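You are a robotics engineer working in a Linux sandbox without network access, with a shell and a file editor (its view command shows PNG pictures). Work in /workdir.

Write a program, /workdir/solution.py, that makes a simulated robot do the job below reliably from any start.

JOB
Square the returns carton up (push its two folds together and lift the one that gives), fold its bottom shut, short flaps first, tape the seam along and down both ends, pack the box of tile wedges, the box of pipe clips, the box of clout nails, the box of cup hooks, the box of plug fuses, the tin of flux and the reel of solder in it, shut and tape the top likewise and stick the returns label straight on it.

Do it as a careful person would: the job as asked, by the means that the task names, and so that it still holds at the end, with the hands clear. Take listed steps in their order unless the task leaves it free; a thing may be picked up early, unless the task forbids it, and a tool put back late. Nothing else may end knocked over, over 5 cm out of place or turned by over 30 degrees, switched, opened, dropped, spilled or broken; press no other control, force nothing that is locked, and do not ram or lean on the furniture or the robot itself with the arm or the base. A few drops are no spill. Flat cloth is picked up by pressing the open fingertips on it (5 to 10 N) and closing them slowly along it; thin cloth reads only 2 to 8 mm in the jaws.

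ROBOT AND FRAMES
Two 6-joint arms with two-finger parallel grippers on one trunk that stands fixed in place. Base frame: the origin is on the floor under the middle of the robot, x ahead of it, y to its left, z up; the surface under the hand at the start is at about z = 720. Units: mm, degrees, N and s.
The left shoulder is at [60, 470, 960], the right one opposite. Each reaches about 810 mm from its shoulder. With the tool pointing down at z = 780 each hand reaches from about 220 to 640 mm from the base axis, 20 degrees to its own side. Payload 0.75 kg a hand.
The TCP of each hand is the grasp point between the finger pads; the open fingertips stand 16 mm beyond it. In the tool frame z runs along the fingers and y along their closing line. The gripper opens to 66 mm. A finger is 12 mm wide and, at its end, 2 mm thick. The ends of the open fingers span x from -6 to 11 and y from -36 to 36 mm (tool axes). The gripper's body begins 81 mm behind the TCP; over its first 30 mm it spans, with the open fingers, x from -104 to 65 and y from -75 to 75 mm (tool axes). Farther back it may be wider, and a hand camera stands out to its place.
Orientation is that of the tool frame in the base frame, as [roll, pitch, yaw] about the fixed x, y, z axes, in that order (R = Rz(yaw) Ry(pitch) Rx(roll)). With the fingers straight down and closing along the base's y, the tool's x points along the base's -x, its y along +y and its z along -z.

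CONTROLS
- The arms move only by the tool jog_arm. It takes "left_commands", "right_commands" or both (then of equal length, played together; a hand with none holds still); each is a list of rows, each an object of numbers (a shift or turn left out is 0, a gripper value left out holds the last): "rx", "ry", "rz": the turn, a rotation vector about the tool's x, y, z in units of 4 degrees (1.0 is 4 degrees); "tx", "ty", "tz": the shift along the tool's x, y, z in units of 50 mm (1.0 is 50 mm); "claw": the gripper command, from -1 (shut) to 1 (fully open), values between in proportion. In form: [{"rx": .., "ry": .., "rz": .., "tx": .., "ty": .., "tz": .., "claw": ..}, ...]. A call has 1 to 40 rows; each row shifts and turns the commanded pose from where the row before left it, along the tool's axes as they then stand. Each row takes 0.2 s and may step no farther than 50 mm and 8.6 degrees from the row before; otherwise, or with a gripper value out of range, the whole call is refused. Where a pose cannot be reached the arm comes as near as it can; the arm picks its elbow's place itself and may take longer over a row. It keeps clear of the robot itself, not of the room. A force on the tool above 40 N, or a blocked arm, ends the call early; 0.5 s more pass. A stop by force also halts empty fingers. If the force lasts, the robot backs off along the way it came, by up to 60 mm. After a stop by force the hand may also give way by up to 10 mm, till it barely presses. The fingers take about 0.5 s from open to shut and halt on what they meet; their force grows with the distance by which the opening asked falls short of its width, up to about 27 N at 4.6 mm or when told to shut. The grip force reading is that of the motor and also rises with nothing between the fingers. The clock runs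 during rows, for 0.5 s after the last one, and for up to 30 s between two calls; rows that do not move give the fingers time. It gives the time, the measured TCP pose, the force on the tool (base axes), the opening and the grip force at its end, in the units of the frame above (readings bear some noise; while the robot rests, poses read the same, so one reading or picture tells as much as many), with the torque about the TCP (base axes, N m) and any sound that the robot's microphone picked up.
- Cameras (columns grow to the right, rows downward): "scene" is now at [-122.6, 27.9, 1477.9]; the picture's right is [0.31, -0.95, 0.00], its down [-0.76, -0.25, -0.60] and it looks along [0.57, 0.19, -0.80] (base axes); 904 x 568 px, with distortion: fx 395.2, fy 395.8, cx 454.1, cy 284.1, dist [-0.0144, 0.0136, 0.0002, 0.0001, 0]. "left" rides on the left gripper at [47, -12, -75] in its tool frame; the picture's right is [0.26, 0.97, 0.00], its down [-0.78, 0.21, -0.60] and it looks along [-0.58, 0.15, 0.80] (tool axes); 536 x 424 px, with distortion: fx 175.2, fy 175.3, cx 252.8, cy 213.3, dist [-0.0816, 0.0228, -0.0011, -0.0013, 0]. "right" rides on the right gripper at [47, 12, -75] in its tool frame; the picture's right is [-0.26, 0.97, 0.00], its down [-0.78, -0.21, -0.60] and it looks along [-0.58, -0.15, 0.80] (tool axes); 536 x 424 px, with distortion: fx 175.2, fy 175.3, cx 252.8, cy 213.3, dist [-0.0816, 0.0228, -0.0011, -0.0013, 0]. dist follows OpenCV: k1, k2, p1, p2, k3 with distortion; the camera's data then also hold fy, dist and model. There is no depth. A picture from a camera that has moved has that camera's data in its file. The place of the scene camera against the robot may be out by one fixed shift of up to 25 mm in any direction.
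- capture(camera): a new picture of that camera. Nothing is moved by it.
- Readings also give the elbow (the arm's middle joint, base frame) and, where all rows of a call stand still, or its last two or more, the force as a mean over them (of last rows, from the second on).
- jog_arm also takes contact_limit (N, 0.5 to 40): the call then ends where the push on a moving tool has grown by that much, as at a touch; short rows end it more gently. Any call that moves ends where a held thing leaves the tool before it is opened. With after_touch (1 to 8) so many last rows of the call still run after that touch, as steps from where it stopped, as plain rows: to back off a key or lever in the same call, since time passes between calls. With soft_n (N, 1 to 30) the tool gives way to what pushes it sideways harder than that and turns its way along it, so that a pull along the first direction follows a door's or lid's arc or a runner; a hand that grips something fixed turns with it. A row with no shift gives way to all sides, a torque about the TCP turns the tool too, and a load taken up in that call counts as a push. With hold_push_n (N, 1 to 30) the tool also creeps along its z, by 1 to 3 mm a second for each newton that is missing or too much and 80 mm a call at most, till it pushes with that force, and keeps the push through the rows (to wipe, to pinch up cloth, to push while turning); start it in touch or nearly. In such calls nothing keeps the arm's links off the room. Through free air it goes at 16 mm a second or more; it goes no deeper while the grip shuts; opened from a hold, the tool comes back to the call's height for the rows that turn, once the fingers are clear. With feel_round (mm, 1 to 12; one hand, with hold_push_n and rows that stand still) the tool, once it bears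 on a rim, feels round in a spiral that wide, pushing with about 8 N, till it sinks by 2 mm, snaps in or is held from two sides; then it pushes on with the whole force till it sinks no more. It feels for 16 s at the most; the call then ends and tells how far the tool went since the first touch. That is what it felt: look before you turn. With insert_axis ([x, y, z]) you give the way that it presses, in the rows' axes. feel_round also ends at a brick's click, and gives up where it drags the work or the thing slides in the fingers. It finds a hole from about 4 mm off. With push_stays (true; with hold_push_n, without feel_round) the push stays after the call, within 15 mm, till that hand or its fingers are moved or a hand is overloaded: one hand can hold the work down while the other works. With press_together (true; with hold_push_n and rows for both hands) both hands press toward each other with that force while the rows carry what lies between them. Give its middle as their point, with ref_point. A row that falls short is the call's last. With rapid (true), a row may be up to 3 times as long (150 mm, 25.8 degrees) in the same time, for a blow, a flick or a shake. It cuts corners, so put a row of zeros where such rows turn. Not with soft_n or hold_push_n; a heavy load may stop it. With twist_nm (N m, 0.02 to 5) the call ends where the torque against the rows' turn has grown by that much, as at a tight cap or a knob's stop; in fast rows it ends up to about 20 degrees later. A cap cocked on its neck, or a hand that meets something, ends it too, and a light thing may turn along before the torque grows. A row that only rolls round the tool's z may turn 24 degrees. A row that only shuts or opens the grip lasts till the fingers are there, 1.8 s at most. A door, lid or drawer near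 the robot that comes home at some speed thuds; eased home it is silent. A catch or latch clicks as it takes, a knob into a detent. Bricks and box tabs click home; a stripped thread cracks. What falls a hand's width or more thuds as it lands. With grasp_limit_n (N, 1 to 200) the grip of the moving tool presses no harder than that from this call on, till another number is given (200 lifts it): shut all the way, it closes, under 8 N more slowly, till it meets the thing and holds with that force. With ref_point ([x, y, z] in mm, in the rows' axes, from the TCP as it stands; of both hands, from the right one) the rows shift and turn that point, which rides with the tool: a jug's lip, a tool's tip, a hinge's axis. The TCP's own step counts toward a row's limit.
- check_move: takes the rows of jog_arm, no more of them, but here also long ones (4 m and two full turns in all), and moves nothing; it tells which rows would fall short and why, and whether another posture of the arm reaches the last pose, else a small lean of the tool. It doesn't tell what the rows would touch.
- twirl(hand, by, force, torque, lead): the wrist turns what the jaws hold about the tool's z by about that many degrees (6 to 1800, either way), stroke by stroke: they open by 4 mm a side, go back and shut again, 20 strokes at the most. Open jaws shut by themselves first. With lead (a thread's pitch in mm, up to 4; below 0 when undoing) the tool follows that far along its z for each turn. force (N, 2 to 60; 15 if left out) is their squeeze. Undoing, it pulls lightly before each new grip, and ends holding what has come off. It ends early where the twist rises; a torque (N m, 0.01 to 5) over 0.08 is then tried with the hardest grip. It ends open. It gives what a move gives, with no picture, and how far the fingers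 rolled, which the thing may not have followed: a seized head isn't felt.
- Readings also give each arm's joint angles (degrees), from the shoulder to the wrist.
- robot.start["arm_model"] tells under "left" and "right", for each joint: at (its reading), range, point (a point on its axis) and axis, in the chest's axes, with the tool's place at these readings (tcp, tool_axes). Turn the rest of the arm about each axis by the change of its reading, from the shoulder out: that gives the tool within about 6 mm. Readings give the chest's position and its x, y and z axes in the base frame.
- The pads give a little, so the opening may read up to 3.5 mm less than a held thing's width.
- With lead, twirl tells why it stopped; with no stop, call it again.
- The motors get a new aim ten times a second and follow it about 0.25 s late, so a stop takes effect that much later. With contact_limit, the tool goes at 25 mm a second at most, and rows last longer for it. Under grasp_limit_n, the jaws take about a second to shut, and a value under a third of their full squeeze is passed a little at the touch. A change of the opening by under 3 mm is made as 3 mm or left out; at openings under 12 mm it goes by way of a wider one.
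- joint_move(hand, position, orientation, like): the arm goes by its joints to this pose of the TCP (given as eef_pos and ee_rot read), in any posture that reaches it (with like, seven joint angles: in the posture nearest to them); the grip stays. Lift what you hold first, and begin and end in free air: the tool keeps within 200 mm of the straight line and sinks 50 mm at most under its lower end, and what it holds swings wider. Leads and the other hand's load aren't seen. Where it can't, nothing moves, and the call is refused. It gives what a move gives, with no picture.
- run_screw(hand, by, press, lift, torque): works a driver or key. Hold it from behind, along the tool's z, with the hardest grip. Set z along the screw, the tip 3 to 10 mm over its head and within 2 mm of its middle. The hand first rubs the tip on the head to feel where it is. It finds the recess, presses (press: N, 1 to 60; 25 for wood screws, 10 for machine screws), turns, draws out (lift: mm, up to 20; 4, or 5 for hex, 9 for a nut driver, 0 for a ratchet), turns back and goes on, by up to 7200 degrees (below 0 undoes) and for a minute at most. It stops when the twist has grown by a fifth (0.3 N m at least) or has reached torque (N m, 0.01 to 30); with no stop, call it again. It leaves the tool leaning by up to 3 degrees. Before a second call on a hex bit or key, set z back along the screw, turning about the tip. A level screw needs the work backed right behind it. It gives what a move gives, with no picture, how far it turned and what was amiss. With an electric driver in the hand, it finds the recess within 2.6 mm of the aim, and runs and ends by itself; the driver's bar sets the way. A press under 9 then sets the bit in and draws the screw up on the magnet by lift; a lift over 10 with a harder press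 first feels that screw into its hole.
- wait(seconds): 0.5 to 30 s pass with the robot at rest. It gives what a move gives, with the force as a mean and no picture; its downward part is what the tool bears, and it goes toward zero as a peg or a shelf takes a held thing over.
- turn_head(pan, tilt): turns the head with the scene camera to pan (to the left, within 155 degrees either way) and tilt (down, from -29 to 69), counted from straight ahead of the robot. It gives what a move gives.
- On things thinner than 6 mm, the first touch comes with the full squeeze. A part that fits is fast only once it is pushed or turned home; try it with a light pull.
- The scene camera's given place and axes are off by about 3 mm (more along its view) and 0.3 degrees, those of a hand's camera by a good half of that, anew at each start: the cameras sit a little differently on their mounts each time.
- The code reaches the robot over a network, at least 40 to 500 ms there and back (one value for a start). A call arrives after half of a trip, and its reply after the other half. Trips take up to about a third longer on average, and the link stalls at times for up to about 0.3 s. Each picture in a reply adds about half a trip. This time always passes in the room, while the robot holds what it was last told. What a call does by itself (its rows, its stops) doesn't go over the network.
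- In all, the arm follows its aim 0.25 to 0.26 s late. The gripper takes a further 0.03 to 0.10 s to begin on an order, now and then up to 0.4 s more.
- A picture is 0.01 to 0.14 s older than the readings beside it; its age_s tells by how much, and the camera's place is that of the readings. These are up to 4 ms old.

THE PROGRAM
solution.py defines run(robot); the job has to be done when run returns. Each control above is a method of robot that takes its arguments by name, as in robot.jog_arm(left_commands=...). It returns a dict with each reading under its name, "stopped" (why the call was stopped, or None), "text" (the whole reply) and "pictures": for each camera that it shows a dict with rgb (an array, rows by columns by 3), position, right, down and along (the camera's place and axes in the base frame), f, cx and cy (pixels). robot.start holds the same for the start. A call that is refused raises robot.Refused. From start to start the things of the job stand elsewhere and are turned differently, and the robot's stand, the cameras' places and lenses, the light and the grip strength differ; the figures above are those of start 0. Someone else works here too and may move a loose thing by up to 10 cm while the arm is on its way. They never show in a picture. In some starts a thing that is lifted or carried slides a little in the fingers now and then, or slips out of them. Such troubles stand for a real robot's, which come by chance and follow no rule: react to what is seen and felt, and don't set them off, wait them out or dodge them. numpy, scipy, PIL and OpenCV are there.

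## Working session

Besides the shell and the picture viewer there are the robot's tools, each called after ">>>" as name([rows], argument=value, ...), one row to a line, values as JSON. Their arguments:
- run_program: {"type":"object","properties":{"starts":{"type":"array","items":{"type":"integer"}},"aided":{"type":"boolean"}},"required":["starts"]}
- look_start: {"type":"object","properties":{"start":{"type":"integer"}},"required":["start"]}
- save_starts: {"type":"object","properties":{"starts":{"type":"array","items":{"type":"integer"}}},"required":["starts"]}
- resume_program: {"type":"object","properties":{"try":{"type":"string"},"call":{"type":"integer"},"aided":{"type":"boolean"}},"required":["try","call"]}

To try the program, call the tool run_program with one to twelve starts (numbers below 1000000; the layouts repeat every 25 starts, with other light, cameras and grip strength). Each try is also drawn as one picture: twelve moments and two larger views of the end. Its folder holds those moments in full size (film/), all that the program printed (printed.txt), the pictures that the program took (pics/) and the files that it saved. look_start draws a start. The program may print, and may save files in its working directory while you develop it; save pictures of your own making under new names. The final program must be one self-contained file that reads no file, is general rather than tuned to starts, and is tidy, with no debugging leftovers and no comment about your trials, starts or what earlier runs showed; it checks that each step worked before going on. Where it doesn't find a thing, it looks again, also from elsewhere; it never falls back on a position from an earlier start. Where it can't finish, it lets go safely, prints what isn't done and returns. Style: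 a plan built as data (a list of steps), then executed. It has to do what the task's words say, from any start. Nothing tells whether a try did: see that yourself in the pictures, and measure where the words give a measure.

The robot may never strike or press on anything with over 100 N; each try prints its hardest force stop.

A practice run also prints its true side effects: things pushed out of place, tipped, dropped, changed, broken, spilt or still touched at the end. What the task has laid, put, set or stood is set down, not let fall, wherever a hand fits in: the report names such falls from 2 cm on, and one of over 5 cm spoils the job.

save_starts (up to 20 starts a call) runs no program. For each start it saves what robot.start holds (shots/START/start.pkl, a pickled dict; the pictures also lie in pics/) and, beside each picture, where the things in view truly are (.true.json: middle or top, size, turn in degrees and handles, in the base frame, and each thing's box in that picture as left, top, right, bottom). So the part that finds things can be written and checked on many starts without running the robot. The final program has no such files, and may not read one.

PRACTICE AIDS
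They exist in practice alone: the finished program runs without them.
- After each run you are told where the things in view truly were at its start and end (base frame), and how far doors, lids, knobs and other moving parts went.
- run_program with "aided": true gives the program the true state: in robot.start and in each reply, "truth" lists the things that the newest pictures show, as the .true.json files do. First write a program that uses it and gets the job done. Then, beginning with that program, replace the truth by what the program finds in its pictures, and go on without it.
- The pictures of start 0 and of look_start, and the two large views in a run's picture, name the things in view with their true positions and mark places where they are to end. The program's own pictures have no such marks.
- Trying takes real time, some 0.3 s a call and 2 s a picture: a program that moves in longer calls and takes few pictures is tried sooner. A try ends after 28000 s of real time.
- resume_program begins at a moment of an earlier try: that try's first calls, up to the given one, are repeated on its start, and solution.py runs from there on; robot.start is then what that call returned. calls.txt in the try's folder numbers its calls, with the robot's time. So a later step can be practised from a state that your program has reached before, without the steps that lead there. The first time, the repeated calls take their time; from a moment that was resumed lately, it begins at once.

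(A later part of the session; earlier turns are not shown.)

```bash
cd /workdir; cat src/a_geom.py src/b_motion.py
```

```text
import itertools
import math
from collections import namedtuple

import cv2
import numpy as np
from scipy import ndimage, optimize, sparse
from scipy.spatial import distance

# ---------------------------------------------------------------- geometry

X, Y, Z = np.eye(3)
TABLE = 720.0


class Trouble(Exception):
    """A step did not work out."""


class OutOfReach(Trouble):
    """An arm cannot follow a path."""


def vec(*a):
    return np.array(a, float)


def norm(v):
    return float(np.linalg.norm(v))


def unit(v):
    return np.asarray(v, float) / np.linalg.norm(v)


def cos_sin(deg):
    return math.cos(math.radians(deg)), math.sin(math.radians(deg))


def wrap(deg, period=360):
    return (deg + period / 2) % period - period / 2


def rot_x(deg):
    c, s = cos_sin(deg)
    return np.array([[1, 0, 0], [0, c, -s], [0, s, c]])


def rot_y(deg):
    c, s = cos_sin(deg)
    return np.array([[c, 0, s], [0, 1, 0], [-s, 0, c]])


def rot_z(deg):
    c, s = cos_sin(deg)
    return np.array([[c, -s, 0], [s, c, 0], [0, 0, 1]])


def from_rotvec(deg):
    return cv2.Rodrigues(np.radians(np.asarray(deg, float)))[0]


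def to_rotvec(R):
    v = vec(R[2, 1] - R[1, 2], R[0, 2] - R[2, 0], R[1, 0] - R[0, 1]) / 2
    s, c = norm(v), (np.trace(R) - 1) / 2
    if s < 1e-4:
        return np.degrees(v if c > 0 else cv2.Rodrigues(R)[0].ravel())
    return v * math.degrees(math.atan2(s, c)) / s


def from_euler(e):
    return rot_z(e[2]) @ rot_y(e[1]) @ rot_x(e[0])


def to_euler(R):
    yaw = math.degrees(math.atan2(R[1, 0], R[0, 0]))
    B = rot_z(-yaw) @ R
    return [math.degrees(math.atan2(-B[1, 2], B[1, 1])), math.degrees(math.atan2(-B[2, 0], B[0, 0])), yaw]


def heading(v):
    return math.degrees(math.atan2(v[1], v[0]))


def frame(z, x=None, y=None):
    """Axes with the given z, and x or y as near to the given direction as can be."""
    z = unit(z)
    if y is None:
        y = np.cross(z, x)
    x = unit(np.cross(y, z))
    return np.column_stack([x, np.cross(z, x), z])


class Pose(namedtuple('Pose', 'p R')):
    """A place and its axes, or a stack of them. pose @ pose chains them, pose @ points maps points."""

    def __matmul__(self, other):
        if isinstance(other, Pose):
            return Pose(self.p + (self.R @ other.p[..., None])[..., 0], self.R @ other.R)
        return self.p + (self.R @ np.asarray(other, float)[..., None])[..., 0]

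    def inverse(self):
        return Pose(-self.R.T @ self.p, self.R.T)

    def local(self, points):
        return (np.asarray(points, float) - self.p) @ self.R

    def shifted(self, d):
        return Pose(self.p + d, self.R)

    def ahead(self, mm):
        return Pose(self.p + mm * self.R[..., 2], self.R)

    def toward(self, other, f):
        return Pose(self.p + f * (other.p - self.p), self.R @ from_rotvec(f * to_rotvec(self.R.T @ other.R)))

    def angle_to(self, other):
        return norm(to_rotvec(self.R.T @ other.R))


def stack(poses):
    return Pose(np.array([pose.p for pose in poses]), np.array([pose.R for pose in poses]))


def turned(R):
    return Pose(np.zeros(R.shape[:-1]), R)


WORLD = turned(np.eye(3))
DOWN = frame(-Z, y=Y)
TIP = 16.0


def tips_at(point, R):
    """The tool pose that puts the middle of the fingertips at a point."""
    return Pose(np.asarray(point, float) - TIP * R[..., 2], R)


# ---------------------------------------------------------------- kinematics

SIDES = ('left', 'right')
SIGN = {'left': 1, 'right': -1}
SHOULDER = {side: vec(60, 470 * SIGN[side], 960) for side in SIDES}
UPPER, UPPER_BEND, FORE, HAND = math.hypot(300, 60), math.degrees(math.atan2(60, 300)), 300.0, 199.7
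LIMITS = np.array([[-175, 175], [-104, 70], [2, 178], [-175, 175], [-105, 126], [-175, 175]], float)
Links = namedtuple('Links', 'tool elbow wrist axes')


def links(side, q):
    s = -SIGN[side]
    waist = rot_z(s * q[0])
    elbow = SHOULDER[side] + waist @ rot_y(q[1] + UPPER_BEND)[:, 2] * UPPER
    fore = waist @ rot_y(q[1] + q[2])
    wrist = elbow + fore[:, 2] * FORE
    rolled = fore @ rot_z(s * q[3])
    R = rolled @ rot_y(q[4]) @ rot_z(s * q[5])
    axes = np.array([s * Z, waist[:, 1], waist[:, 1], s * fore[:, 2], rolled[:, 1], s * R[:, 2]])
    return Links(Pose(wrist + R[:, 2] * HAND, R), elbow, wrist, axes)


def jacobian(side, q):
    """Shift (mm) and turn (rad) of the tool per radian of each joint."""
    k = links(side, q)
    origins = np.array([SHOULDER[side], SHOULDER[side], k.elbow, k.wrist, k.wrist, k.wrist])
    return np.vstack([np.cross(k.axes, k.tool.p - origins).T, k.axes.T])


def postures(side, pose):
    """Joint angles for a pose, or a stack, with the elbow up: one set for each way of bending the wrist; NaN if none."""
    s = -SIGN[side]
    x, y, z = (pose.p - pose.R[..., 2] * HAND - SHOULDER[side]).T
    d = np.sqrt(x * x + y * y + z * z)
    d = np.where((d > 60) & (d < UPPER + FORE - 0.5), d, np.nan)
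    yaw, lean = np.arctan2(y, x), np.arctan2(np.hypot(x, y), z)
    shoulder = lean - np.arccos((UPPER ** 2 + d * d - FORE ** 2) / (2 * UPPER * d)) - math.radians(UPPER_BEND)
    pitch = lean + np.arccos((FORE ** 2 + d * d - UPPER ** 2) / (2 * FORE * d))
    cy, sy, cp, sp = np.cos(yaw), np.sin(yaw), np.cos(pitch), np.sin(pitch)
    fore = np.array([[cy * cp, -sy, cy * sp], [sy * cp, cy, sy * sp], [-sp, 0 * sp, cp]]).T
    W = fore @ pose.R
    bend = np.arccos(np.clip(W[..., 2, 2], -1, 1))
    return np.degrees([np.array([s * yaw, shoulder, pitch - shoulder, s * np.arctan2(f * W[..., 1, 2], f * W[..., 0, 2]),
                                 f * bend, s * np.arctan2(f * W[..., 2, 1], -f * W[..., 2, 0])]).T for f in (1, -1)])


def margin(q):
    """Degrees to the nearest joint limit."""
    return np.nan_to_num(np.minimum(q - LIMITS[:, 0], LIMITS[:, 1] - q).min(-1), nan=-1)

# ---------------------------------------------------------------- moving the arms

STIFFNESS = vec(75, 265, 227, 80, 150, 12)
SAG = vec(0, 0.17, 0.09, 0.8, 0.4, 0)
FRICTION = vec(0.16, 0.2, 0.06, 0.25, 0.2, 0.22)
LOAD_FRICTION = vec(0, 0.09, 0.11, 0, 0, 0)
OPEN, SHUT = 66.0, 0.0
NO_PUSH = np.zeros(3)
Way = namedtuple('Way', 'pose opening push', defaults=(None, NO_PUSH))
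Knot = namedtuple('Knot', 'q opening push', defaults=(None, NO_PUSH))
Load = namedtuple('Load', 'balls weight centre point up')
NO_LOAD = Load(np.zeros((0, 4)), 0.0, np.zeros(3), TIP * Z, None)


def gravity_torques(side, q):
    k = links(side, q)
    fore = unit(k.wrist - k.elbow)
    masses = [(0.8, (SHOULDER[side] + k.elbow) / 2, 2), (0.45, k.elbow + 120 * fore, 3),
              (0.35, k.wrist - 40 * fore, 4), (0.8, k.wrist + 85 * k.tool.R[:, 2], 6)]
    origins = [SHOULDER[side], SHOULDER[side], k.elbow, k.wrist, k.wrist, k.wrist]
    out = np.zeros(6)
    for mass, at, joints in masses:
        for i in range(joints):
            arm, axis = at - origins[i], k.axes[i]
            out[i] += 9.81e-3 * mass * (arm[0] * axis[1] - arm[1] * axis[0])
    return out


class Arm:
    """One arm: turns true tool poses into commands and readings into true poses."""

    def __init__(self, side):
        self.side = side
        self.zero, self.base, self.mount = np.zeros(6), np.zeros(3), np.zeros(6)
        self.sent = self.aim = self.q = None
        self.load, self.borne = NO_LOAD, 0.0
        self.drag, self.push, self.opening = np.zeros(6), np.zeros(3), OPEN

    def read(self, reply):
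        side = self.side
        self.q = np.delete(reply[side + '_joint angles'], 2)
        self.raw = Pose(vec(*reply[side + '_eef_pos']), from_euler(reply[side + '_ee_rot']))
        self.force = vec(*reply[side + '_contact_force'])
        self.width = reply[side + '_gripper_width']

    def restart(self):
        """Takes the measured pose for the commanded one, as the robot does after a stop."""
        self.sent, self.aim = self.raw, self.q
        self.drag, self.push = np.zeros(6), np.zeros(3)

    def true_pose(self, q):
        return links(self.side, q + self.zero).tool.shifted(self.base)

    @property
    def pose(self):
        return self.true_pose(self.q)

    @property
    def goal(self):
        return self.true_pose(self.aim)

    def options(self, pose):
        return postures(self.side, pose.shifted(-self.base)) - self.zero

    def solve(self, pose, near):
        q = min(self.options(pose), key=lambda a: np.abs(a - near).sum())
        if margin(q) < 1:
            raise OutOfReach(f'the {self.side} hand cannot reach {pose.p.round()}')
        return q

    def command(self, q, drag, push):
        """Joint aims that make the soft joints stand at q while the tool bears its load and pushes with a force."""
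        weight, R, lift = gravity_torques(self.side, q), links(self.side, q).tool.R, self.borne * Z
        torque = np.cross(R @ self.load.point, push) + np.cross(R @ self.load.centre, lift)
        give = np.degrees(jacobian(self.side, q).T @ np.append(push + lift, torque) / 1000 / STIFFNESS)
        aim = q - SAG * weight + drag * (FRICTION + LOAD_FRICTION * np.abs(weight)) + give
        aim[2] = max(aim[2], UPPER_BEND + 6)
        return np.clip(aim, LIMITS[:, 0] + 0.5, LIMITS[:, 1] - 0.5)


class Rig:
    """The robot with both arms."""

    def __init__(self, robot):
        self.robot = robot
        self.arms = {side: Arm(side) for side in SIDES}
        self.left, self.right = self.arms['left'], self.arms['right']
        self.head_shift, self.head_mount = np.zeros(3), np.zeros(6)
        for arm in self.arms.values():
            arm.read(robot.start)
            arm.restart()

    def call(self, control, **arguments):
        reply = getattr(self.robot, control)(**arguments)
        if 'left_eef_pos' in reply:
            for arm in self.arms.values():
                arm.read(reply)
        return reply

    def move(self, step=30, turn=6, **ways):
        """Takes one or both hands straight to a pose or Way each."""
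        ways = {side: way if isinstance(way, Way) else Way(way) for side, way in ways.items()}
        count = max(max(norm(way.pose.p - self.arms[side].goal.p) / 25, way.pose.angle_to(self.arms[side].goal) / 8, 1)
                    for side, way in ways.items())
        knots = {}
        for side, way in ways.items():
            arm = self.arms[side]
            knots[side] = [Knot(arm.aim)]
            for f in np.linspace(0, 1, math.ceil(count) + 1)[1:]:
                q = arm.solve(arm.goal.toward(way.pose, f), knots[side][-1].q)
                knots[side].append(Knot(q, way.opening, arm.push + f * (way.push - arm.push)))
        self.follow(step, turn, **{side: run[1:] for side, run in knots.items()})

    def follow(self, step=30, turn=6, **knots):
        """Takes one or both arms through Knots, side by side, at most step mm and turn degrees in a row."""
        rows = {side: [] for side in knots}
        last = {side: Knot(self.arms[side].aim, None, self.arms[side].push) for side in knots}
        for pair in zip(*knots.values()):
            target = dict(zip(knots, pair))
            count = max(self.rows_needed(side, last[side], knot, step, turn) for side, knot in target.items())
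            for side, (q, opening, push) in target.items():
                rows[side] += [Knot(last[side].q + f * (q - last[side].q), opening,
                                    last[side].push + f * (push - last[side].push)) for f in np.arange(1, count + 1) / count]
            last = target
        self.play(rows)

    @staticmethod
    def rows_needed(side, a, b, step, turn):
        poses = [links(side, q).tool for q in np.linspace(a.q, b.q, 5)]
        pace = max(max(norm(u.p - v.p) / step, u.angle_to(v) / turn) for u, v in zip(poses, poses[1:]))
        return math.ceil(max(4 * pace, np.abs(b.q - a.q).max() / 8, norm(b.push - a.push) / 5, 1) - 0.05)

    def play(self, rows):
        for start in range(0, len(next(iter(rows.values()))), 40):
            commands = {side + '_commands': [self.row(self.arms[side], *r) for r in rows[side][start:start + 40]]
                        for side in rows}
            reply = self.call('jog_arm', **commands)
            short = [key for key in reply if 'out of reach' in key]
            if reply['stopped'] or short:
                for side in rows:
                    self.arms[side].restart()
                raise Trouble(reply['stopped'] or short[0])

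    @staticmethod
    def row(arm, q, opening, push):
        arm.drag = np.clip(arm.drag + (q - arm.aim) / 0.4, -1, 1)
        arm.aim, arm.push = q, push
        arm.borne += np.clip(arm.load.weight - arm.borne, -1.5, 1.5)
        delta = arm.sent.inverse() @ links(arm.side, arm.command(q, arm.drag, push)).tool
        turn = to_rotvec(delta.R)
        shift, turn = delta.p * min(1, 49 / (norm(delta.p) + 1e-9)), turn * min(1, 8.5 / (norm(turn) + 1e-9))
        arm.sent = arm.sent @ Pose(shift, from_rotvec(turn))
        row = dict(zip(('tx', 'ty', 'tz', 'rx', 'ry', 'rz'), [*(shift / 50).tolist(), *(turn / 4).tolist()]))
        if opening is not None:
            arm.opening = opening
            row['claw'] = float(2 * opening / OPEN - 1)
        return row

    def grip(self, **openings):
        """Sets the jaws' openings while the hands stay as they are."""
        self.call('jog_arm', **{side + '_commands': [{'claw': float(2 * opening / OPEN - 1)}]
                                for side, opening in openings.items()})
        for side, opening in openings.items():
            self.arms[side].opening = opening
```

```bash
cd /workdir; cat src/c_sight.py src/d_space.py src/e_carton.py
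```

```text
# ---------------------------------------------------------------- pictures

class View:
    """A picture with its camera. The pose follows the rig's present calibration."""

    def __init__(self, rig, camera, picture):
        self.rig, self.camera, self.rgb = rig, camera, np.asarray(picture['rgb'])
        self.matrix = np.array([[picture['f'], 0, picture['cx']], [0, picture.get('fy', picture['f']), picture['cy']],
                                [0, 0, 1]])
        self.dist = np.array(picture.get('dist', np.zeros(5)), float)
        self.joints = {side: arm.q for side, arm in rig.arms.items()}
        self.given = Pose(vec(*picture['position']), frame(picture['along'], x=picture['right']))
        if camera in SIDES:
            self.given = rig.arms[camera].raw.inverse() @ self.given
        self.place()

    def place(self):
        if self.camera in SIDES:
            arm = self.rig.arms[self.camera]
            self.pose = arm.true_pose(self.joints[self.camera]) @ self.given @ nudge(arm.mount)
        else:
            self.pose = (self.given @ nudge(self.rig.head_mount)).shifted(self.rig.head_shift)
        return self.pose

    def project(self, points):
        """Pixels of points; far outside the picture for those that the lens does not take in."""
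        local = self.pose.local(points)
        depth = np.maximum(local[..., 2], 1e-3)
        x, y = local[..., 0] / depth, local[..., 1] / depth
        k1, k2, p1, p2, k3 = self.dist
        r = np.minimum(x * x + y * y, 30)
        g = 1 + r * (k1 + r * (k2 + r * k3))
        u = self.matrix[0, 0] * (x * g + 2 * p1 * x * y + p2 * (r + 2 * x * x)) + self.matrix[0, 2]
        v = self.matrix[1, 1] * (y * g + p1 * (r + 2 * y * y) + 2 * p2 * x * y) + self.matrix[1, 2]
        return np.where((r < 6)[..., None], np.stack([u, v], -1), -999.0)

    def rays(self, pixels):
        flat = np.asarray(pixels, float).reshape(-1, 1, 2)
        n = cv2.undistortPointsIter(flat, self.matrix, self.dist, None, None, (3, 30, 1e-6)).reshape(-1, 2)
        d = np.column_stack([n, np.ones(len(n))]) @ self.pose.R.T
        return (d / np.linalg.norm(d, axis=1)[:, None]).reshape(np.shape(pixels)[:-1] + (3,))

    def on_level(self, pixels, z):
        d = self.rays(pixels)
        return self.pose.p + d * ((z - self.pose.p[2]) / d[..., 2])[..., None]


def nudge(six):
    return Pose(six[:3], from_rotvec(six[3:]))


def sample(image, pixels, how=cv2.INTER_LINEAR):
    """Values of an image at pixels of any layout; 0 outside it."""
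    shape = pixels.shape[:-1]
    flat = pixels.reshape(-1, 2).astype(np.float32)
    count = len(flat)
    flat = np.pad(flat, ((0, -count % 1024), (0, 0))).reshape(-1, 1024, 2)
    values = cv2.remap(image, flat[..., 0], flat[..., 1], how)
    return values.reshape(-1, *image.shape[2:])[:count].reshape(shape + image.shape[2:])


def grid(origin, across, down):
    """Points of a plane as a picture: across and down are the offsets of its columns and rows."""
    return origin + across[None] + down[:, None]


# ---------------------------------------------------------------- self-calibration

def upright_features(view, usable):
    """SIFT features of the picture redrawn on level and upright planes: world directions and descriptors."""
    grey = (255 * (cv2.cvtColor(view.rgb, cv2.COLOR_RGB2GRAY) / 255) ** 0.7).astype(np.uint8)
    span = np.linspace(-1.15, 1.15, 560)[:, None]
    planes = [grid(vec(0, 0, 745), np.arange(560, -720, -0.9)[:, None] * Y, np.arange(820, 150, -0.9)[:, None] * X),
              grid(vec(780, 0, 860), -span * 400 * Y, -span * 400 * Z)]
    planes += [grid(view.pose.p + 1000 * d, span * 1000 * np.cross(d, Z), -span * 1000 * Z) for d in (X, Y, -Y, -X)]
    sift, found = cv2.SIFT_create(contrastThreshold=0.012), {}
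    for i, plane in enumerate(planes):
        pixels = view.project(plane)
        mask = cv2.erode(sample(usable, pixels, cv2.INTER_NEAREST), np.ones((7, 7), np.uint8))
        if mask.mean() < 0.03:
            continue
        x, y, w, h = cv2.boundingRect(mask)
        box = np.s_[y:y + h, x:x + w]
        image = sample(grey, pixels[box], cv2.INTER_CUBIC)
        keys = {k.pt: k for k in sift.detect(image, mask[box]) if 2.5 < k.size < 30}
        keys = sorted(keys.values(), key=lambda k: -k.response)[:700]
        if len(keys) < 5:
            continue
        for key in keys:
            key.angle = 0
        keys, marks = sift.compute(image, keys)
        at = np.array([k.pt for k in keys])
        toward = plane[y, x] + at[:, :1] * (plane[0, 1] - plane[0, 0]) + at[:, 1:] * (plane[1, 0] - plane[0, 0])
        toward = view.pose.local(toward)
        found[i] = toward / np.linalg.norm(toward, axis=1)[:, None], np.sqrt(marks / marks.sum(1)[:, None])
    return found


def match_features(first, second):
    """Pairs of directions, each in its camera's axes, that show the same spot."""
    pairs = [np.zeros((0, 2, 3))]
    for plane in first.keys() & second.keys():
        (a, marks_a), (b, marks_b) = first[plane], second[plane]
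        apart = np.sqrt(np.maximum(2 - 2 * marks_a @ marks_b.T, 0))
        best, nearest = apart.argmin(1), np.partition(apart, 1, axis=1)
        good = (nearest[:, 0] < np.minimum(0.8 * nearest[:, 1], 0.45)) & (apart.argmin(0)[best] == np.arange(len(a)))
        pairs.append(np.stack([a[good], b[best[good]]], 1))
    return np.concatenate(pairs)


def free_of_fingers(views):
    """Where a hand camera's pictures are not always dark."""
    light = np.percentile([v.rgb.max(2) for v in views], 85, axis=0)
    return 1 - cv2.dilate((light < 0.72 * np.percentile(light, 60)).astype(np.uint8), np.ones((9, 9), np.uint8))


def find_matches(views):
    usable = {side: free_of_fingers([v for v in views if v.camera == side]) for side in SIDES}
    features = [upright_features(v, usable.get(v.camera, np.ones(v.rgb.shape[:2], np.uint8))) for v in views]
    pairs = [(i, j, match_features(features[i], features[j])) for i, j in itertools.combinations(range(len(views)), 2)
             if views[i].camera in SIDES or views[j].camera in SIDES]
    return [pair for pair in pairs if len(pair[2]) >= 8]


ARM_DOUBT = [1, 0.5, 0.5, 3, 3, 3] + [1.5] * 3 + [1.2] * 3 + [0.15] * 3
HEAD_DOUBT = [15] * 3 + [2.5] * 3 + [0.25] * 3


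def calibrate(rig, views, matches):
    """Finds the joints' zero errors and the cameras' places that make all matched rays meet.

    Returns the number of matches that fit."""
    doubt = vec(*ARM_DOUBT, *ARM_DOUBT, *HEAD_DOUBT)
    first, second = (np.concatenate([[m[k]] * len(m[2]) for m in matches]) for k in (0, 1))
    pairs = np.concatenate([m[2] for m in matches])
    columns = np.hstack([first[:, None] * 6 + np.arange(6), second[:, None] * 6 + np.arange(6)]).ravel()

    def poses(x):
        for arm, part in zip(rig.arms.values(), (x[:15], x[15:30])):
            arm.zero, arm.base, arm.mount = part[:6], part[6:9], part[9:]
        rig.head_shift, rig.head_mount = x[30:33], x[33:]
        return [view.place() for view in views]

    x = np.zeros(len(doubt))
    for scale in np.radians([4, 3, 2, 1.5, 1, 0.7, 0.5, 0.4, 0.3, 0.25, 0.2, 0.2, 0.15, 0.15, 0.15, 0.15]):
        now = poses(x)
        slopes = np.array([np.concatenate([[*(b.p - a.p), *np.radians(to_rotvec(b.R @ a.R.T))]
                                           for a, b in zip(now, poses(x + 0.05 * e))]) for e in np.eye(len(x))]).T / 0.05
        places, axes = np.array([p.p for p in now]), np.array([p.R for p in now])
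        a, b = np.einsum('nij,nj->ni', axes[first], pairs[:, 0]), np.einsum('nij,nj->ni', axes[second], pairs[:, 1])
        line = places[second] - places[first]
        la, lb, ab = np.cross(line, a), np.cross(line, b), np.cross(a, b)
        size = np.sqrt((la ** 2).sum(1) + (lb ** 2).sum(1))[:, None]
        error = (ab * line).sum(1) / size[:, 0]
        by_line = (ab - (np.cross(a, la) + np.cross(b, lb)) * error[:, None] / size) / size
        rows = np.hstack([-by_line, -np.cross(a, lb) / size, by_line, np.cross(b, la) / size])
        rows = sparse.csr_matrix((rows.ravel(), columns, np.arange(0, rows.size + 1, 12)),
                                 shape=(len(error), 6 * len(views))) @ slopes
        weight = 0.3 / (scale * (1 + (error / scale) ** 2)) ** 2
        x = x - np.linalg.solve(rows.T @ (rows * weight[:, None]) + np.diag(doubt ** -2),
                                rows.T @ (weight * error) + x / doubt ** 2)
    poses(x)
    return int((np.abs(error) < math.radians(0.3)).sum())


# ---------------------------------------------------------------- keeping clear

Block = namedtuple('Block', 'pose half')


def block(pose, low, high):
    """The box between two corners that are given in a pose's axes."""
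    low, high = vec(*low), vec(*high)
    return Block(Pose(pose @ ((low + high) / 2), pose.R), np.abs(high - low) / 2)


def balls_on(low, high, radius=5, gap=13):
    """Balls (x, y, z, radius) that line the faces of a box."""
    ticks = [np.linspace(a + radius, b - radius, max(2, math.ceil((b - a - 2 * radius) / gap) + 1))
             for a, b in zip(low, high)]
    return np.array([[*p, radius] for p in itertools.product(*ticks) if any(c in (t[0], t[-1]) for c, t in zip(p, ticks))])


def finger_balls():
    balls = []
    for z in (14.5, 10, 4, -3, -11, -20, -30, -42, -55, -68):
        back = min(TIP - z, 61)
        inner, outer, wide = 0.087 * back, 2 + 0.41 * back, np.interp(back, (0, 61), (8.5, 30))
        radius = min((outer - inner) / 2, 6)
        across = np.linspace(radius - wide, wide - radius, math.ceil(2 * (wide - radius) / (4 + radius)) + 1)
        balls += [[x + 2.5, y, z, radius] for x in across for y in {round(inner + radius, 1), round(outer - radius, 1)}]
    return np.array(balls)


FINGER = finger_balls()
PALM = np.vstack([balls_on((-30, -75, -104), (25, 75, -79), 7, 16), balls_on((-104, -25, -140), (-30, 25, -92), 8, 18),
                  balls_on((30, -28, -98), (65, 28, -72), 7, 16), [[0, 0, z, 36] for z in (-130, -160, -200)]])
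TOP, SLAB = block(WORLD, (100, -1000, 0), (1200, 1000, TABLE)), block(WORLD, (-300, -700, 770), (175, 700, 830))
FURNITURE = [TOP, SLAB]


LIMB_RADII = vec(36, 36, 36, 36, 36, 38, 45, 52, 40, 30, 30, 30)
Balls = namedtuple('Balls', 'centres radii')


def arm_balls(side, tool, q, opening, load):
    """Balls that cover an arm, or a stack of them: first the fingers and what they hold, then the hand and links."""
    finger = FINGER + (0, opening / 2, 0, 0)
    hand = np.vstack([finger, finger * (1, -1, 1, 1), load.balls, PALM])
    yaw, lean = np.radians(-SIGN[side] * q[..., 0]), np.radians(q[..., 1] + UPPER_BEND)
    upper = UPPER * np.array([np.cos(yaw) * np.sin(lean), np.sin(yaw) * np.sin(lean), np.cos(lean)]).T[..., None, :]
    elbow, wrist, f = SHOULDER[side] + upper, tool.ahead(-HAND).p[..., None, :], np.linspace(0, 1, 8)[:, None]
    centres = [tool.p[..., None, :] + hand[:, :3] @ tool.R.swapaxes(-1, -2), wrist + f * (elbow - wrist),
               elbow - f[1:5] * upper]
    return Balls(np.concatenate(centres, -2).astype(np.float32), np.append(hand[:, 3], LIMB_RADII).astype(np.float32))


def gap_to_blocks(balls, blocks):
    gap = np.full(balls.centres.shape[:-2], 100.0)
    points = balls.centres.reshape(-1, 3)
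    low, high = points.min(0) - 80, points.max(0) + 80
    for pose, half in blocks:
        extent = np.abs(pose.R) @ half
        if np.all(pose.p + extent > low) and np.all(pose.p - extent < high):
            beyond = np.abs(np.float32(pose.R.T) @ points.T - np.float32(pose.p @ pose.R)[:, None]) - np.float32(half)[:, None]
            apart = np.sqrt((np.maximum(beyond, 0) ** 2).sum(0)) + np.minimum(beyond.max(0), 0)
            gap = np.minimum(gap, (apart.reshape(balls.centres.shape[:-1]) - balls.radii).min(-1))
    return gap


def coarse(balls):
    """An arm's balls with only every third one of the hand."""
    some = np.r_[0:len(balls.radii) - 15:3, -15:0]
    return Balls(balls.centres[..., some, :], balls.radii[some])


def gap_between(balls, others):
    centres, radii = coarse(balls)
    apart = (distance.cdist(centres.reshape(-1, 3), others.centres) - others.radii).min(1)
    return (apart.reshape(centres.shape[:-1]) - radii).min(-1)


def other(side):
    return SIDES[1 - SIDES.index(side)]


def route(side, start, goal, room):
    """Joint angles to pass on a way from start to goal. room(q) tells the arm's clearance."""
    ends = min(room(start), 25) - 1, min(room(goal), 25) - 1

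    def length(a, b):
        return norm((a - b) * (6, 5, 4, 2, 2, 1))

    def clear(a, b):
        fractions = np.linspace(0, 1, 2 + int(length(a, b) / 14))
        path = (a + f * (b - a) for f in sorted(fractions, key=lambda v: (v * 7.3) % 1))
        return all(room(q) >= min(25, ends[0] + length(q, start) / 8, ends[1] + length(q, goal) / 8) for q in path)

    if clear(start, goal):
        return [goal]
    random = np.random.default_rng(0)
    f = random.uniform(-0.1, 1.1, (900, 1)) + random.normal(0, 0.2, (900, 6))
    vias = start + f * (goal - start) + random.normal((0, -12, -8, 0, 0, 0), (20, 18, 18, 15, 25, 10), (900, 6))
    vias = sorted((q for q in vias if margin(q) > 6 and q[2] > 25), key=lambda q: length(start, q) + length(q, goal))
    out, back = [], []
    for via in vias:
        if room(via) < 30 or links(side, via).tool.p[0] < 120:
            continue
        reached, leads_on = clear(start, via), clear(via, goal)
        if reached and leads_on:
            return [via, goal]
        for pair in [(via, b) for b in back[:6]] * reached + [(a, via) for a in out[:6]] * leads_on:
            if clear(*pair):
                return [*pair, goal]
        out += [via] * reached
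        back += [via] * leads_on
    raise OutOfReach(f'the {side} hand finds no free way')


def strain(q):
    """How near joint angles come to their limits, to a straight elbow and to a straight wrist."""
    spare, elbow = margin(q), np.nan_to_num(q[..., 2]) - UPPER_BEND
    cost = np.maximum(0, 1 - spare / 12) + 2 * np.maximum(0, 1 - elbow / 40) ** 2
    cost += 0.5 * np.maximum(0, 1 - np.abs(np.nan_to_num(q[..., 4])) / 15)
    return np.where((spare < 2.5) | (elbow < 14), np.inf, cost)


Station = namedtuple('Station', 'poses opening push avoid touch cost', defaults=(NO_PUSH, (), (), 0.0))
Path = namedtuple('Path', 'side knots picks cost room')


class Pilot(Rig):
    """The robot, with a sense of the room that its arms need."""

    def balls(self, side, q=None, opening=None):
        arm = self.arms[side]
        q = arm.aim if q is None else q
        return arm_balls(side, arm.true_pose(q), q, arm.opening if opening is None else opening, arm.load)

    def swept(self, side, knots=(Knot(None),)):
        """The room that an arm takes as it stands, or at all of some knots."""
        return Balls(*map(np.concatenate, zip(*(coarse(self.balls(side, *knot[:2])) for knot in knots))))

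    def room_at(self, side, station, picks, q, load, partner):
        balls = arm_balls(side, Pose(station.poses.p[picks], station.poses.R[picks]), q, station.opening, load)
        body = Balls(balls.centres[:, -len(PALM) - len(LIMB_RADII):], balls.radii[-len(PALM) - len(LIMB_RADII):])
        gaps = [gap_to_blocks(balls, [*station.avoid, SLAB]), gap_to_blocks(body, [*station.touch, TOP])]
        return np.min(gaps if partner is None else [*gaps, gap_between(balls, partner) - 15], 0)

    def costs(self, side, stations, want, turn, stay, load, partners):
        """Dynamic programming over the stations' poses and both wrist postures."""
        arm, total, before, trail = self.arms[side], None, None, []
        for station, partner in zip(stations, partners):
            count = len(station.poses.p)
            q, axes = arm.options(station.poses).reshape(-1, 6), np.tile(station.poses.R.reshape(-1, 9), (2, 1))
            own = (strain(q).reshape(2, -1) + station.cost).ravel()
            live = np.flatnonzero(own < np.inf)
            if total is None:
                apart = np.abs(q[live] - arm.aim)
                reach, came = 0.02 * apart.sum(1) + np.where(stay & (apart.max(1) > 40), np.inf, 0), live
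            else:
                was, was_q, was_axes = before
                barred = distance.cdist(q[live], was_q, 'chebyshev') > 40
                if turn is None:
                    barred |= live[:, None] % count != was % count
                else:
                    barred |= axes[live] @ was_axes.T < 1 + 2 * cos_sin(turn)[0]
                step = np.where(barred, np.inf, total + 0.04 * distance.cdist(q[live], was_q))
                reach, came = step.min(1), step.argmin(1)
            keep = reach < np.inf
            if not keep.any():
                raise OutOfReach(f'the {side} hand cannot reach {station.poses.p[0].round()}')
            live, reach, came = live[keep], reach[keep], came[keep]
            picks, back = np.unique(live % count, return_inverse=True)
            room = self.room_at(side, station, picks, q[picks], load, partner)[back]
            keep = room > 0
            if not keep.any():
                raise OutOfReach(f'the {side} hand finds no room at {station.poses.p[0].round()}')
            live, room = live[keep], room[keep]
            total = reach[keep] + own[live] + 4 * np.maximum(0, 1 - room / want) ** 2
            before = live, q[live], axes[live]
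            trail.append((live % count, q[live], came[keep], room))
        return total, trail

    def plan(self, side, stations, want=12, turn=None, stay=False, load=None, beside=None):
        """The best path that takes one pose from each station.

        The whole arm keeps clear of a station's blocks to avoid, and all but the fingers and their load of those to
        touch, if it can by want mm. From station to station the tool turns by turn degrees at most; without turn it
        takes the same pick at all of them. With stay the path begins near the present joint angles. The other arm
        takes the room that beside lists, station by station (None for none), or else stands as it does."""
        partners = beside or [self.swept(other(side))]
        partners = partners + partners[-1:] * len(stations)
        total, trail = self.costs(side, stations, want, turn, stay, load or self.arms[side].load, partners)
        at, knots, picks, room = total.argmin(), [], [], math.inf
        for station, (pick, q, came, gap) in zip(stations[::-1], trail[::-1]):
            knots.insert(0, Knot(q[at], station.opening, station.push))
            picks.insert(0, pick[at])
            room, at = min(room, gap[at]), came[at]
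        return Path(side, knots, picks, total.min() / len(stations), room)

    def rate(self, side, stations, want=12, beside=None):
        """For each pick, the cost of the path that takes it at all stations; infinite where there is none."""
        rates = np.full(len(stations[0].poses.p), np.inf)
        try:
            total, trail = self.costs(side, stations, want, None, False, NO_LOAD, [beside] * len(stations))
        except OutOfReach:
            return rates
        np.minimum.at(rates, trail[-1][0], total / len(stations))
        return rates

    def plan_both(self, left, right, **how):
        """Paths that both hands pass side by side, station by station."""
        stations = {'left': left, 'right': right}
        for side in SIDES:
            first = self.plan(side, stations[side], beside=[None], **how)
            taken = [self.swept(side, [knot]) for knot in first.knots]
            try:
                second = self.plan(other(side), stations[other(side)], beside=taken, **how)
            except OutOfReach:
                if side == SIDES[-1]:
                    raise
                continue
            return {path.side: path for path in (first, second)}

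    def travel(self, side, goal, blocks):
        """Takes an arm through free air to the given joint angles."""
        arm, partner = self.arms[side], self.swept(other(side))

        def room(q):
            balls = self.balls(side, q)
            if arm.load.up is not None and (arm.true_pose(q).R @ arm.load.up)[2] < -0.25:
                return -1
            return min(gap_to_blocks(balls, [*blocks, *FURNITURE]), gap_between(balls, partner) - 15)

        step, turn = (25, 4) if arm.load.weight else (40, 7)
        self.follow(step, turn, **{side: [Knot(q) for q in route(side, arm.aim, goal, room)]})

    def approach(self, path, blocks):
        """Brings a hand to the beginning of its path."""
        side, (q, opening, _) = path.side, path.knots[0]
        self.travel(side, q, blocks)
        if opening != self.arms[side].opening:
            self.grip(**{side: opening})


# ---------------------------------------------------------------- the carton

HALF_LENGTH, HALF_WIDTH, BOARD, FLAP = 122.0, 87.0, 4.0, 86.0
SHORT, LONG = (0, 180), (90, -90)


class Carton:
    """The standing carton. Its pose lies on the table under its middle, with x along the seam.

    An upper flap is named by the heading of its wall in those axes. Its fold is 0 upright and 90 shut."""

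    def __init__(self, pose, top):
        self.pose, self.top = pose, top
        self.folds = dict.fromkeys(SHORT + LONG, 0.0)

    def hinge(self, flap):
        """Axes in the middle of a flap's crease: x outward, z up."""
        out, height = (HALF_LENGTH, self.top - 6) if flap in SHORT else (HALF_WIDTH, self.top - 2)
        return self.pose @ Pose(rot_z(flap) @ vec(out, 0, height), rot_z(flap))

    def flap(self, flap, fold):
        """Axes of a folded flap: x out of its outer face, z from the crease to its edge."""
        return self.hinge(flap) @ Pose(np.zeros(3), rot_y(-fold))

    def flap_block(self, flap, fold=None):
        half = HALF_WIDTH - 4 if flap in SHORT else HALF_LENGTH - 1
        return block(self.flap(flap, self.folds[flap] if fold is None else fold), (-2, -half, 0), (2, half, FLAP))

    def walls(self):
        return [block(self.hinge(flap), (-2, -half, -self.top), (2, half, 0))
                for flaps, half in ((SHORT, HALF_WIDTH), (LONG, HALF_LENGTH)) for flap in flaps]

    def blocks(self, but=()):
        return self.walls() + [self.flap_block(flap) for flap in self.folds if flap not in but]

    def hull(self):
        reach = max(FLAP * max(cos_sin(fold)[0], 0) for fold in self.folds.values())
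        return block(self.pose, (-HALF_LENGTH - 2, -HALF_WIDTH - 2, 0), (HALF_LENGTH + 2, HALF_WIDTH + 2, self.top + reach))
```

```bash
cd /workdir; cat src/dev.py w/b.sh w/lib.py w/lay.py w/lg.sh w/z.py; head -c 1500 runs/050_start19/log.txt; ls runs/050_start19; cat runs/050_start19/calls.txt
```

```text
# ======== DEV ONLY
import pickle,base64,time,traceback
CALS={7:[[.78,.05,-.24,-2.77,2.01,-2.96],[1.6,0,-.3],[.26,.75,-1.16,.22,.24,.2],[1.06,.15,.33,-3.31,.6,2.2],[3.8,3.3,1.3],[2.19,1.86,.54,-.06,.04,.02],[-9.5,-1,-11.8],[1.07,2.17,1.06,-.17,-.17,.11]]}
def setcal(s,c): s.left.zero,s.left.base,s.left.mount,s.right.zero,s.right.base,s.right.mount,s.head_shift,s.head_mount=[np.array(x,float) for x in c]
def getcal(s): return [s.left.zero,s.left.base,s.left.mount,s.right.zero,s.right.base,s.right.mount,s.head_shift,s.head_mount]
I_=lambda v:','.join('%d'%round(x) for x in v)
class Dev(Pilot):
    def __init__(s,robot,cal=None):
        s.n=0; s.snd=[]; s.log=open('log.txt','w'); s.T={}; s.last=robot.start; s.tag=''
        st=pickle.loads(base64.b64decode(RESUME)) if RESUME else None
        if st:
            s.robot=robot; s.n=st['n']; s.arms={h:Arm(h) for h in SIDES}; s.left,s.right=s.arms['left'],s.arms['right']; s.T=st['T']; s.last=st['last']
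            for h in SIDES: s.arms[h].__dict__.update({k:({'P':Pose,'L':Load}[v[0]](*v[1]) if isinstance(v,list) else v) for k,v in st['arms'][h].items() if v is not None})
            setcal(s,st['cal'])
        else:
            Rig.__init__(s,robot)
            if cal: setcal(s,cal)
    def say(s,*a): print(*a,file=s.log,flush=True)
    def save(s):
        arms={h:{k:(['P',tuple(v)] if isinstance(v,Pose) else ['L',tuple(v)] if isinstance(v,Load) else v) for k,v in a.__dict__.items()} for h,a in s.arms.items()}
        with open('rec.pk','ab') as f: pickle.dump(dict(n=s.n,cal=getcal(s),arms=arms,T=s.T,tag=s.tag,last={k:v for k,v in s.last.items() if k not in('pictures','truth','arm_model')}),f)
    def call(s,control,**k):
        s.n+=1; r=Rig.call(s,control,**k)
        if 'left_eef_pos' in r: s.last=r
        s.snd+=[l for l in (r.get('text') or '').split('\n') if 'heard' in l]
        if control=='capture':
            for t in r.get('truth') or []: s.T[t['name']]=dict(t,seen=s.n)
            c=k['camera']; s.pic=r['pictures'][c]; pickle.dump(dict(cal=getcal(s),pic=r['pictures'][c],truth=r.get('truth'),read={k:v for k,v in s.last.items() if k not in('pictures','truth','arm_model')}),open(f'c{s.n:03d}_{c}.pkl','wb'))
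        if control not in('jog_arm','joint_move'): s.save()
        return r
    def show(s,hs):
        s.save(); snd,s.snd=s.snd,[]
        s.say(s.n,s.tag,*[f"{h[0].upper()} {I_(a.pose.p)} e {I_(a.pose.p-a.goal.p)} r{a.pose.angle_to(a.goal):.0f}{' Q'+I_(a.q-a.aim) if np.abs(a.q-a.aim).max()>8 else ''} F {I_(a.force)} w{a.width:.0f}" for h in hs for a in [s.arms[h]]],*snd); s.tag=''
    def play(s,rows):
        try: Rig.play(s,rows)
        except Trouble as e: s.say('   TROUBLE',str(e)[:150]); s.show(list(rows)); raise
        s.show(list(rows))
    def grip(s,**k): Rig.grip(s,**k); s.tag='grip'; s.show(list(k))
    def see(s,c='scene',say=True):
        s.call('capture',camera=c); o=[]
        for n,t in s.T.items():
            if t['seen']!=s.n: continue
            if n=='returns carton': o.append(f"C {I_(t['centre'])} y{t['yaw']:.0f} t{t['tilt']}")
            elif 'now' in t: o.append(''.join(w[0] for w in n.split()[2:])+f"={t['now']:.0f}")
            elif 'gun' in n and t['tilt']: o.append(f"gun {I_(t['centre'])} t{t['tilt']} h{I_(t['handles'][0])}")
            elif 'tape' in n and 'gun' not in n: o.append(str(t))
        s.say(f'   [{s.n}{c[0]}]',*(sorted(o) if say else []))
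def run(robot):
    b=Dev(robot)
    try: experiment(b)
    except Exception: b.say(traceback.format_exc()[-500:]); b.see()
#!/bin/bash
# b.sh EXP [RUN CALL] : build a dev solution.py
cd /workdir
python3 - "$@" <<'P'
import sys,pickle,base64,glob
res=''
if len(sys.argv)>2:
    d=sorted(glob.glob(f'runs/{int(sys.argv[2]):03d}_*'))[-1]; f=open(d+'/rec.pk','rb'); st=None
    while True:
        try: r=pickle.load(f)
        except EOFError: break
        if r['n']<=int(sys.argv[3]): st=r
    assert st['n']==int(sys.argv[3]),st['n']
    res=base64.b64encode(pickle.dumps(st)).decode()
open('solution.py','w').write(''.join(open(f).read() for f in sorted(glob.glob('src/[a-z]_*.py')))+f'\nRESUME={res!r}\n'+open('src/dev.py').read()+open(f'src/{sys.argv[1]}.py').read())
P
python3 w/dry2.py
import glob,pickle,sys,os
for f in sorted(glob.glob('/workdir/src/[a-z]_*.py')): exec(open(f).read())
np.set_printoptions(linewidth=200,suppress=True,precision=2)
def rundir(run): return run if isinstance(run,str) else sorted(glob.glob(f'/workdir/runs/{int(run):03d}_*'))[-1]
def recs(run):
    f=open(rundir(run)+'/rec.pk','rb')
    while True:
        try: yield pickle.load(f)
        except EOFError: return
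class _R: pass
def fakerig(start=None):
    r=_R(); r.start=start or pickle.load(open('/workdir/shots/7/start.pkl','rb')); return Rig(r)
def getview(rig,f):
    x=pickle.load(open(f,'rb'))
    for a in rig.arms.values(): a.read(x['read'])
    if 'cal' in x and not getattr(rig,'own',0): rig.left.zero,rig.left.base,rig.left.mount,rig.right.zero,rig.right.base,rig.right.mount,rig.head_shift,rig.head_mount=x['cal']
    v=View(rig,f[:-4].split('_')[-1],x['pic']); v.truth={t['name']:t for t in x['truth'] or []}; v.n=int(os.path.basename(f)[1:].split('_')[0]); v.read=x['read']; return v
def getviews(rig,run,pat='*'): return [getview(rig,f) for f in sorted(glob.glob(f'{rundir(run)}/c{pat}.pkl'))]
def tile(ims,cols,f='/workdir/w/m.jpg'):
    H=max(i.shape[0] for i in ims); W=max(i.shape[1] for i in ims); ims=[cv2.copyMakeBorder(i,0,H-i.shape[0],0,W-i.shape[1],0) for i in ims]
    while len(ims)%cols: ims.append(ims[0]*0)
    im=np.vstack([np.hstack(ims[i:i+cols]) for i in range(0,len(ims),cols)]); cv2.imwrite(f,im); print(im.shape)
exec(open('/workdir/w/lib.py').read())
import json
def truth(s):
    T={}
    for c in('left','right','scene'):
        for t in json.load(open(f'/workdir/shots/{s}/pics/000_{c}.true.json'))['things']: T[t['name']]=t
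    return T
if __name__=='__main__':
  ims=[]; k=0.25
  for s in range(25):
    T=truth(s); im=np.full((int(700*k),int(1100*k),3),255,np.uint8)
    px=lambda P:np.round(np.column_stack([(500-P[:,1])*k,(800-P[:,0])*k])).astype(np.int32)
    def rect(c,yaw,x0,x1,y0,y1,col): cv2.fillPoly(im,[px(Pose(vec(*c),rot_z(yaw))@[(x0,y0,0),(x1,y0,0),(x1,y1,0),(x0,y1,0)])],col)
    for x in(175,400,600): cv2.polylines(im,[px(np.array([[x,550],[x,-700]]))],0,(220,220,220))
    for y in(200,0,-200,-400): cv2.polylines(im,[px(np.array([[100,y],[800,y]]))],0,(220,220,220) if y else (150,150,150))
    for n,t in T.items():
        if n=='returns carton': rect(t['centre'],t['yaw'],-120,290,-135,135,(90,150,200))
    for n,t in T.items():
        if n.split()[0] in('box','tin','reel'): a,b=t['size'][:2]; rect(t['centre'],t['yaw'],-a/2,a/2,-b/2,b/2,(200,60,0))
        if n=='returns label': rect(t['centre'],t['yaw'],-60,60,-57,80,(60,60,60))
        if 'gun' in n: rect(t['handles'][0],t['yaw'],-60,240,-15,15,(0,0,220)); rect(t['handles'][0],t['yaw'],80,200,-40,79,(0,0,220))
    for y in(470,-470): cv2.circle(im,tuple(px(np.array([[60,y]]))[0]),int(590*k),(0,160,0))
    cv2.putText(im,str(s),(2,14),0,0.5,(0,0,0),1); cv2.rectangle(im,(0,0),(im.shape[1]-1,im.shape[0]-1),0); ims.append(im)
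  cv2.imwrite('/workdir/w/m.png',np.vstack([np.hstack(ims[i:i+5]) for i in range(0,25,5)]))
#!/bin/bash
R=$(ls -dt /workdir/runs/* | head -1); [ -n "$1" ] && R=$(ls -d /workdir/runs/$(printf %03d $1)_* | tail -1)
sed -E 's/ (bbf|btf|fbf|ftf|lbf|ltf|rbf|rtf)=-?[01]\b//g; s/ w0//g; s/ r[01] / /g; s/ t0//; s/  +/ /g' $R/log.txt | cut -c1-${W:-200}; tail -3 $R/printed.txt | cut -c1-300
# z.py RUN cols px width point|gun pats... : upright zoomed views -> w/m.jpg
exec(open('/workdir/w/lib.py').read())
def zoom(v,P,width,px,g=0.7):
    d=unit(P-v.pose.p); r=unit(np.cross(d,Z)); dn=np.cross(d,r); a=np.linspace(-width/2,width/2,px)[:,None]
    im=sample(v.rgb,v.project(grid(P,a*r,a*dn)),cv2.INTER_CUBIC)[:,:,::-1]; im=(255*(im/255.)**g).astype(np.uint8).copy()
    cv2.putText(im,f'{v.n}{v.camera[0]}',(3,14),0,0.5,(0,255,255),1); return im
if __name__=='__main__':
    run,cols,px,width,pt=int(sys.argv[1]),int(sys.argv[2]),int(sys.argv[3]),float(sys.argv[4]),sys.argv[5]; rig=fakerig(); ims=[]
    for pat in sys.argv[6:]:
        for v in getviews(rig,run,'%03d_*'%int(pat) if pat.isdigit() else pat):
            if pt.startswith('gun'):
                P=rig.right.true_pose(v.joints['right'])@tips_at((60,0,-22),rot_y(-32)@DOWN).inverse()@(225,-24,0)
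            elif pt in SIDES: P=rig.arms[pt].true_pose(v.joints[pt])@(0,0,16)
            else: P=vec(*map(float,pt.split(',')))
            ims.append(zoom(v,P,width,px))
    tile(ims,cols)
2  L 313,471,1059 e 0,1,7 r1 F 2,0,0 w66
3  R 313,-467,1054 e 0,3,2 r1 F 3,0,2 w66
   [4s]
5  L 263,228,926 e 1,-1,6 r1 F 0,0,1 w66
   [6l]
7  L 396,401,948 e 2,0,5 r1 F 2,0,-1 w66
   [8l]
9  L 457,208,924 e 1,-2,6 r1 F -2,2,1 w66
   [10l]
   TROUBLE left hand out of reach, approached as far as the arm can
11  L 421,180,953 e 0,0,0 r0 F 3,-2,0 w66
 turn, **{side: [Knot(q) for q in route(side, arm.aim, goal, room)]})
    ~~~~~~~~~~~^^^^^^^^^^^^^^^^^^^^^^^^^^^^^^^^^^^^^^^^^^^^^^^^^^^^^^^^^^^^^^^^^^^^^^^^^^^
  File "solution.py", line 313, in follow
    self.play(rows)
    ~~~~~~~~~^^^^^^
  File "solution.py", line 837, in play
    try: Rig.play(s,rows)
         ~~~~~~~~^^^^^^^^
  File "solution.py", line 330, in play
    raise Trouble(reply['stopped'] or short[0])
<run_path>.Trouble: left hand out of reach, approached as far as the arm can

   [12s] bbf=0 ftf=0 lbf=0 ltf=0 lw=2
c004_scene.pkl
c006_left.pkl
c008_left.pkl
c010_left.pkl
c012_scene.pkl
calls.txt
film
film.png
log.txt
pics
printed.txt
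rec.pk
solution.py
1 1.3 s turn_head
2 3.8 s jog_arm
3 7.1 s jog_arm
4 7.4 s capture
5 10.8 s jog_arm
6 11.1 s capture
7 15.2 s jog_arm
8 15.5 s capture
9 18.9 s jog_arm
10 19.2 s capture
11 24.6 s jog_arm
12 24.9 s capture
```

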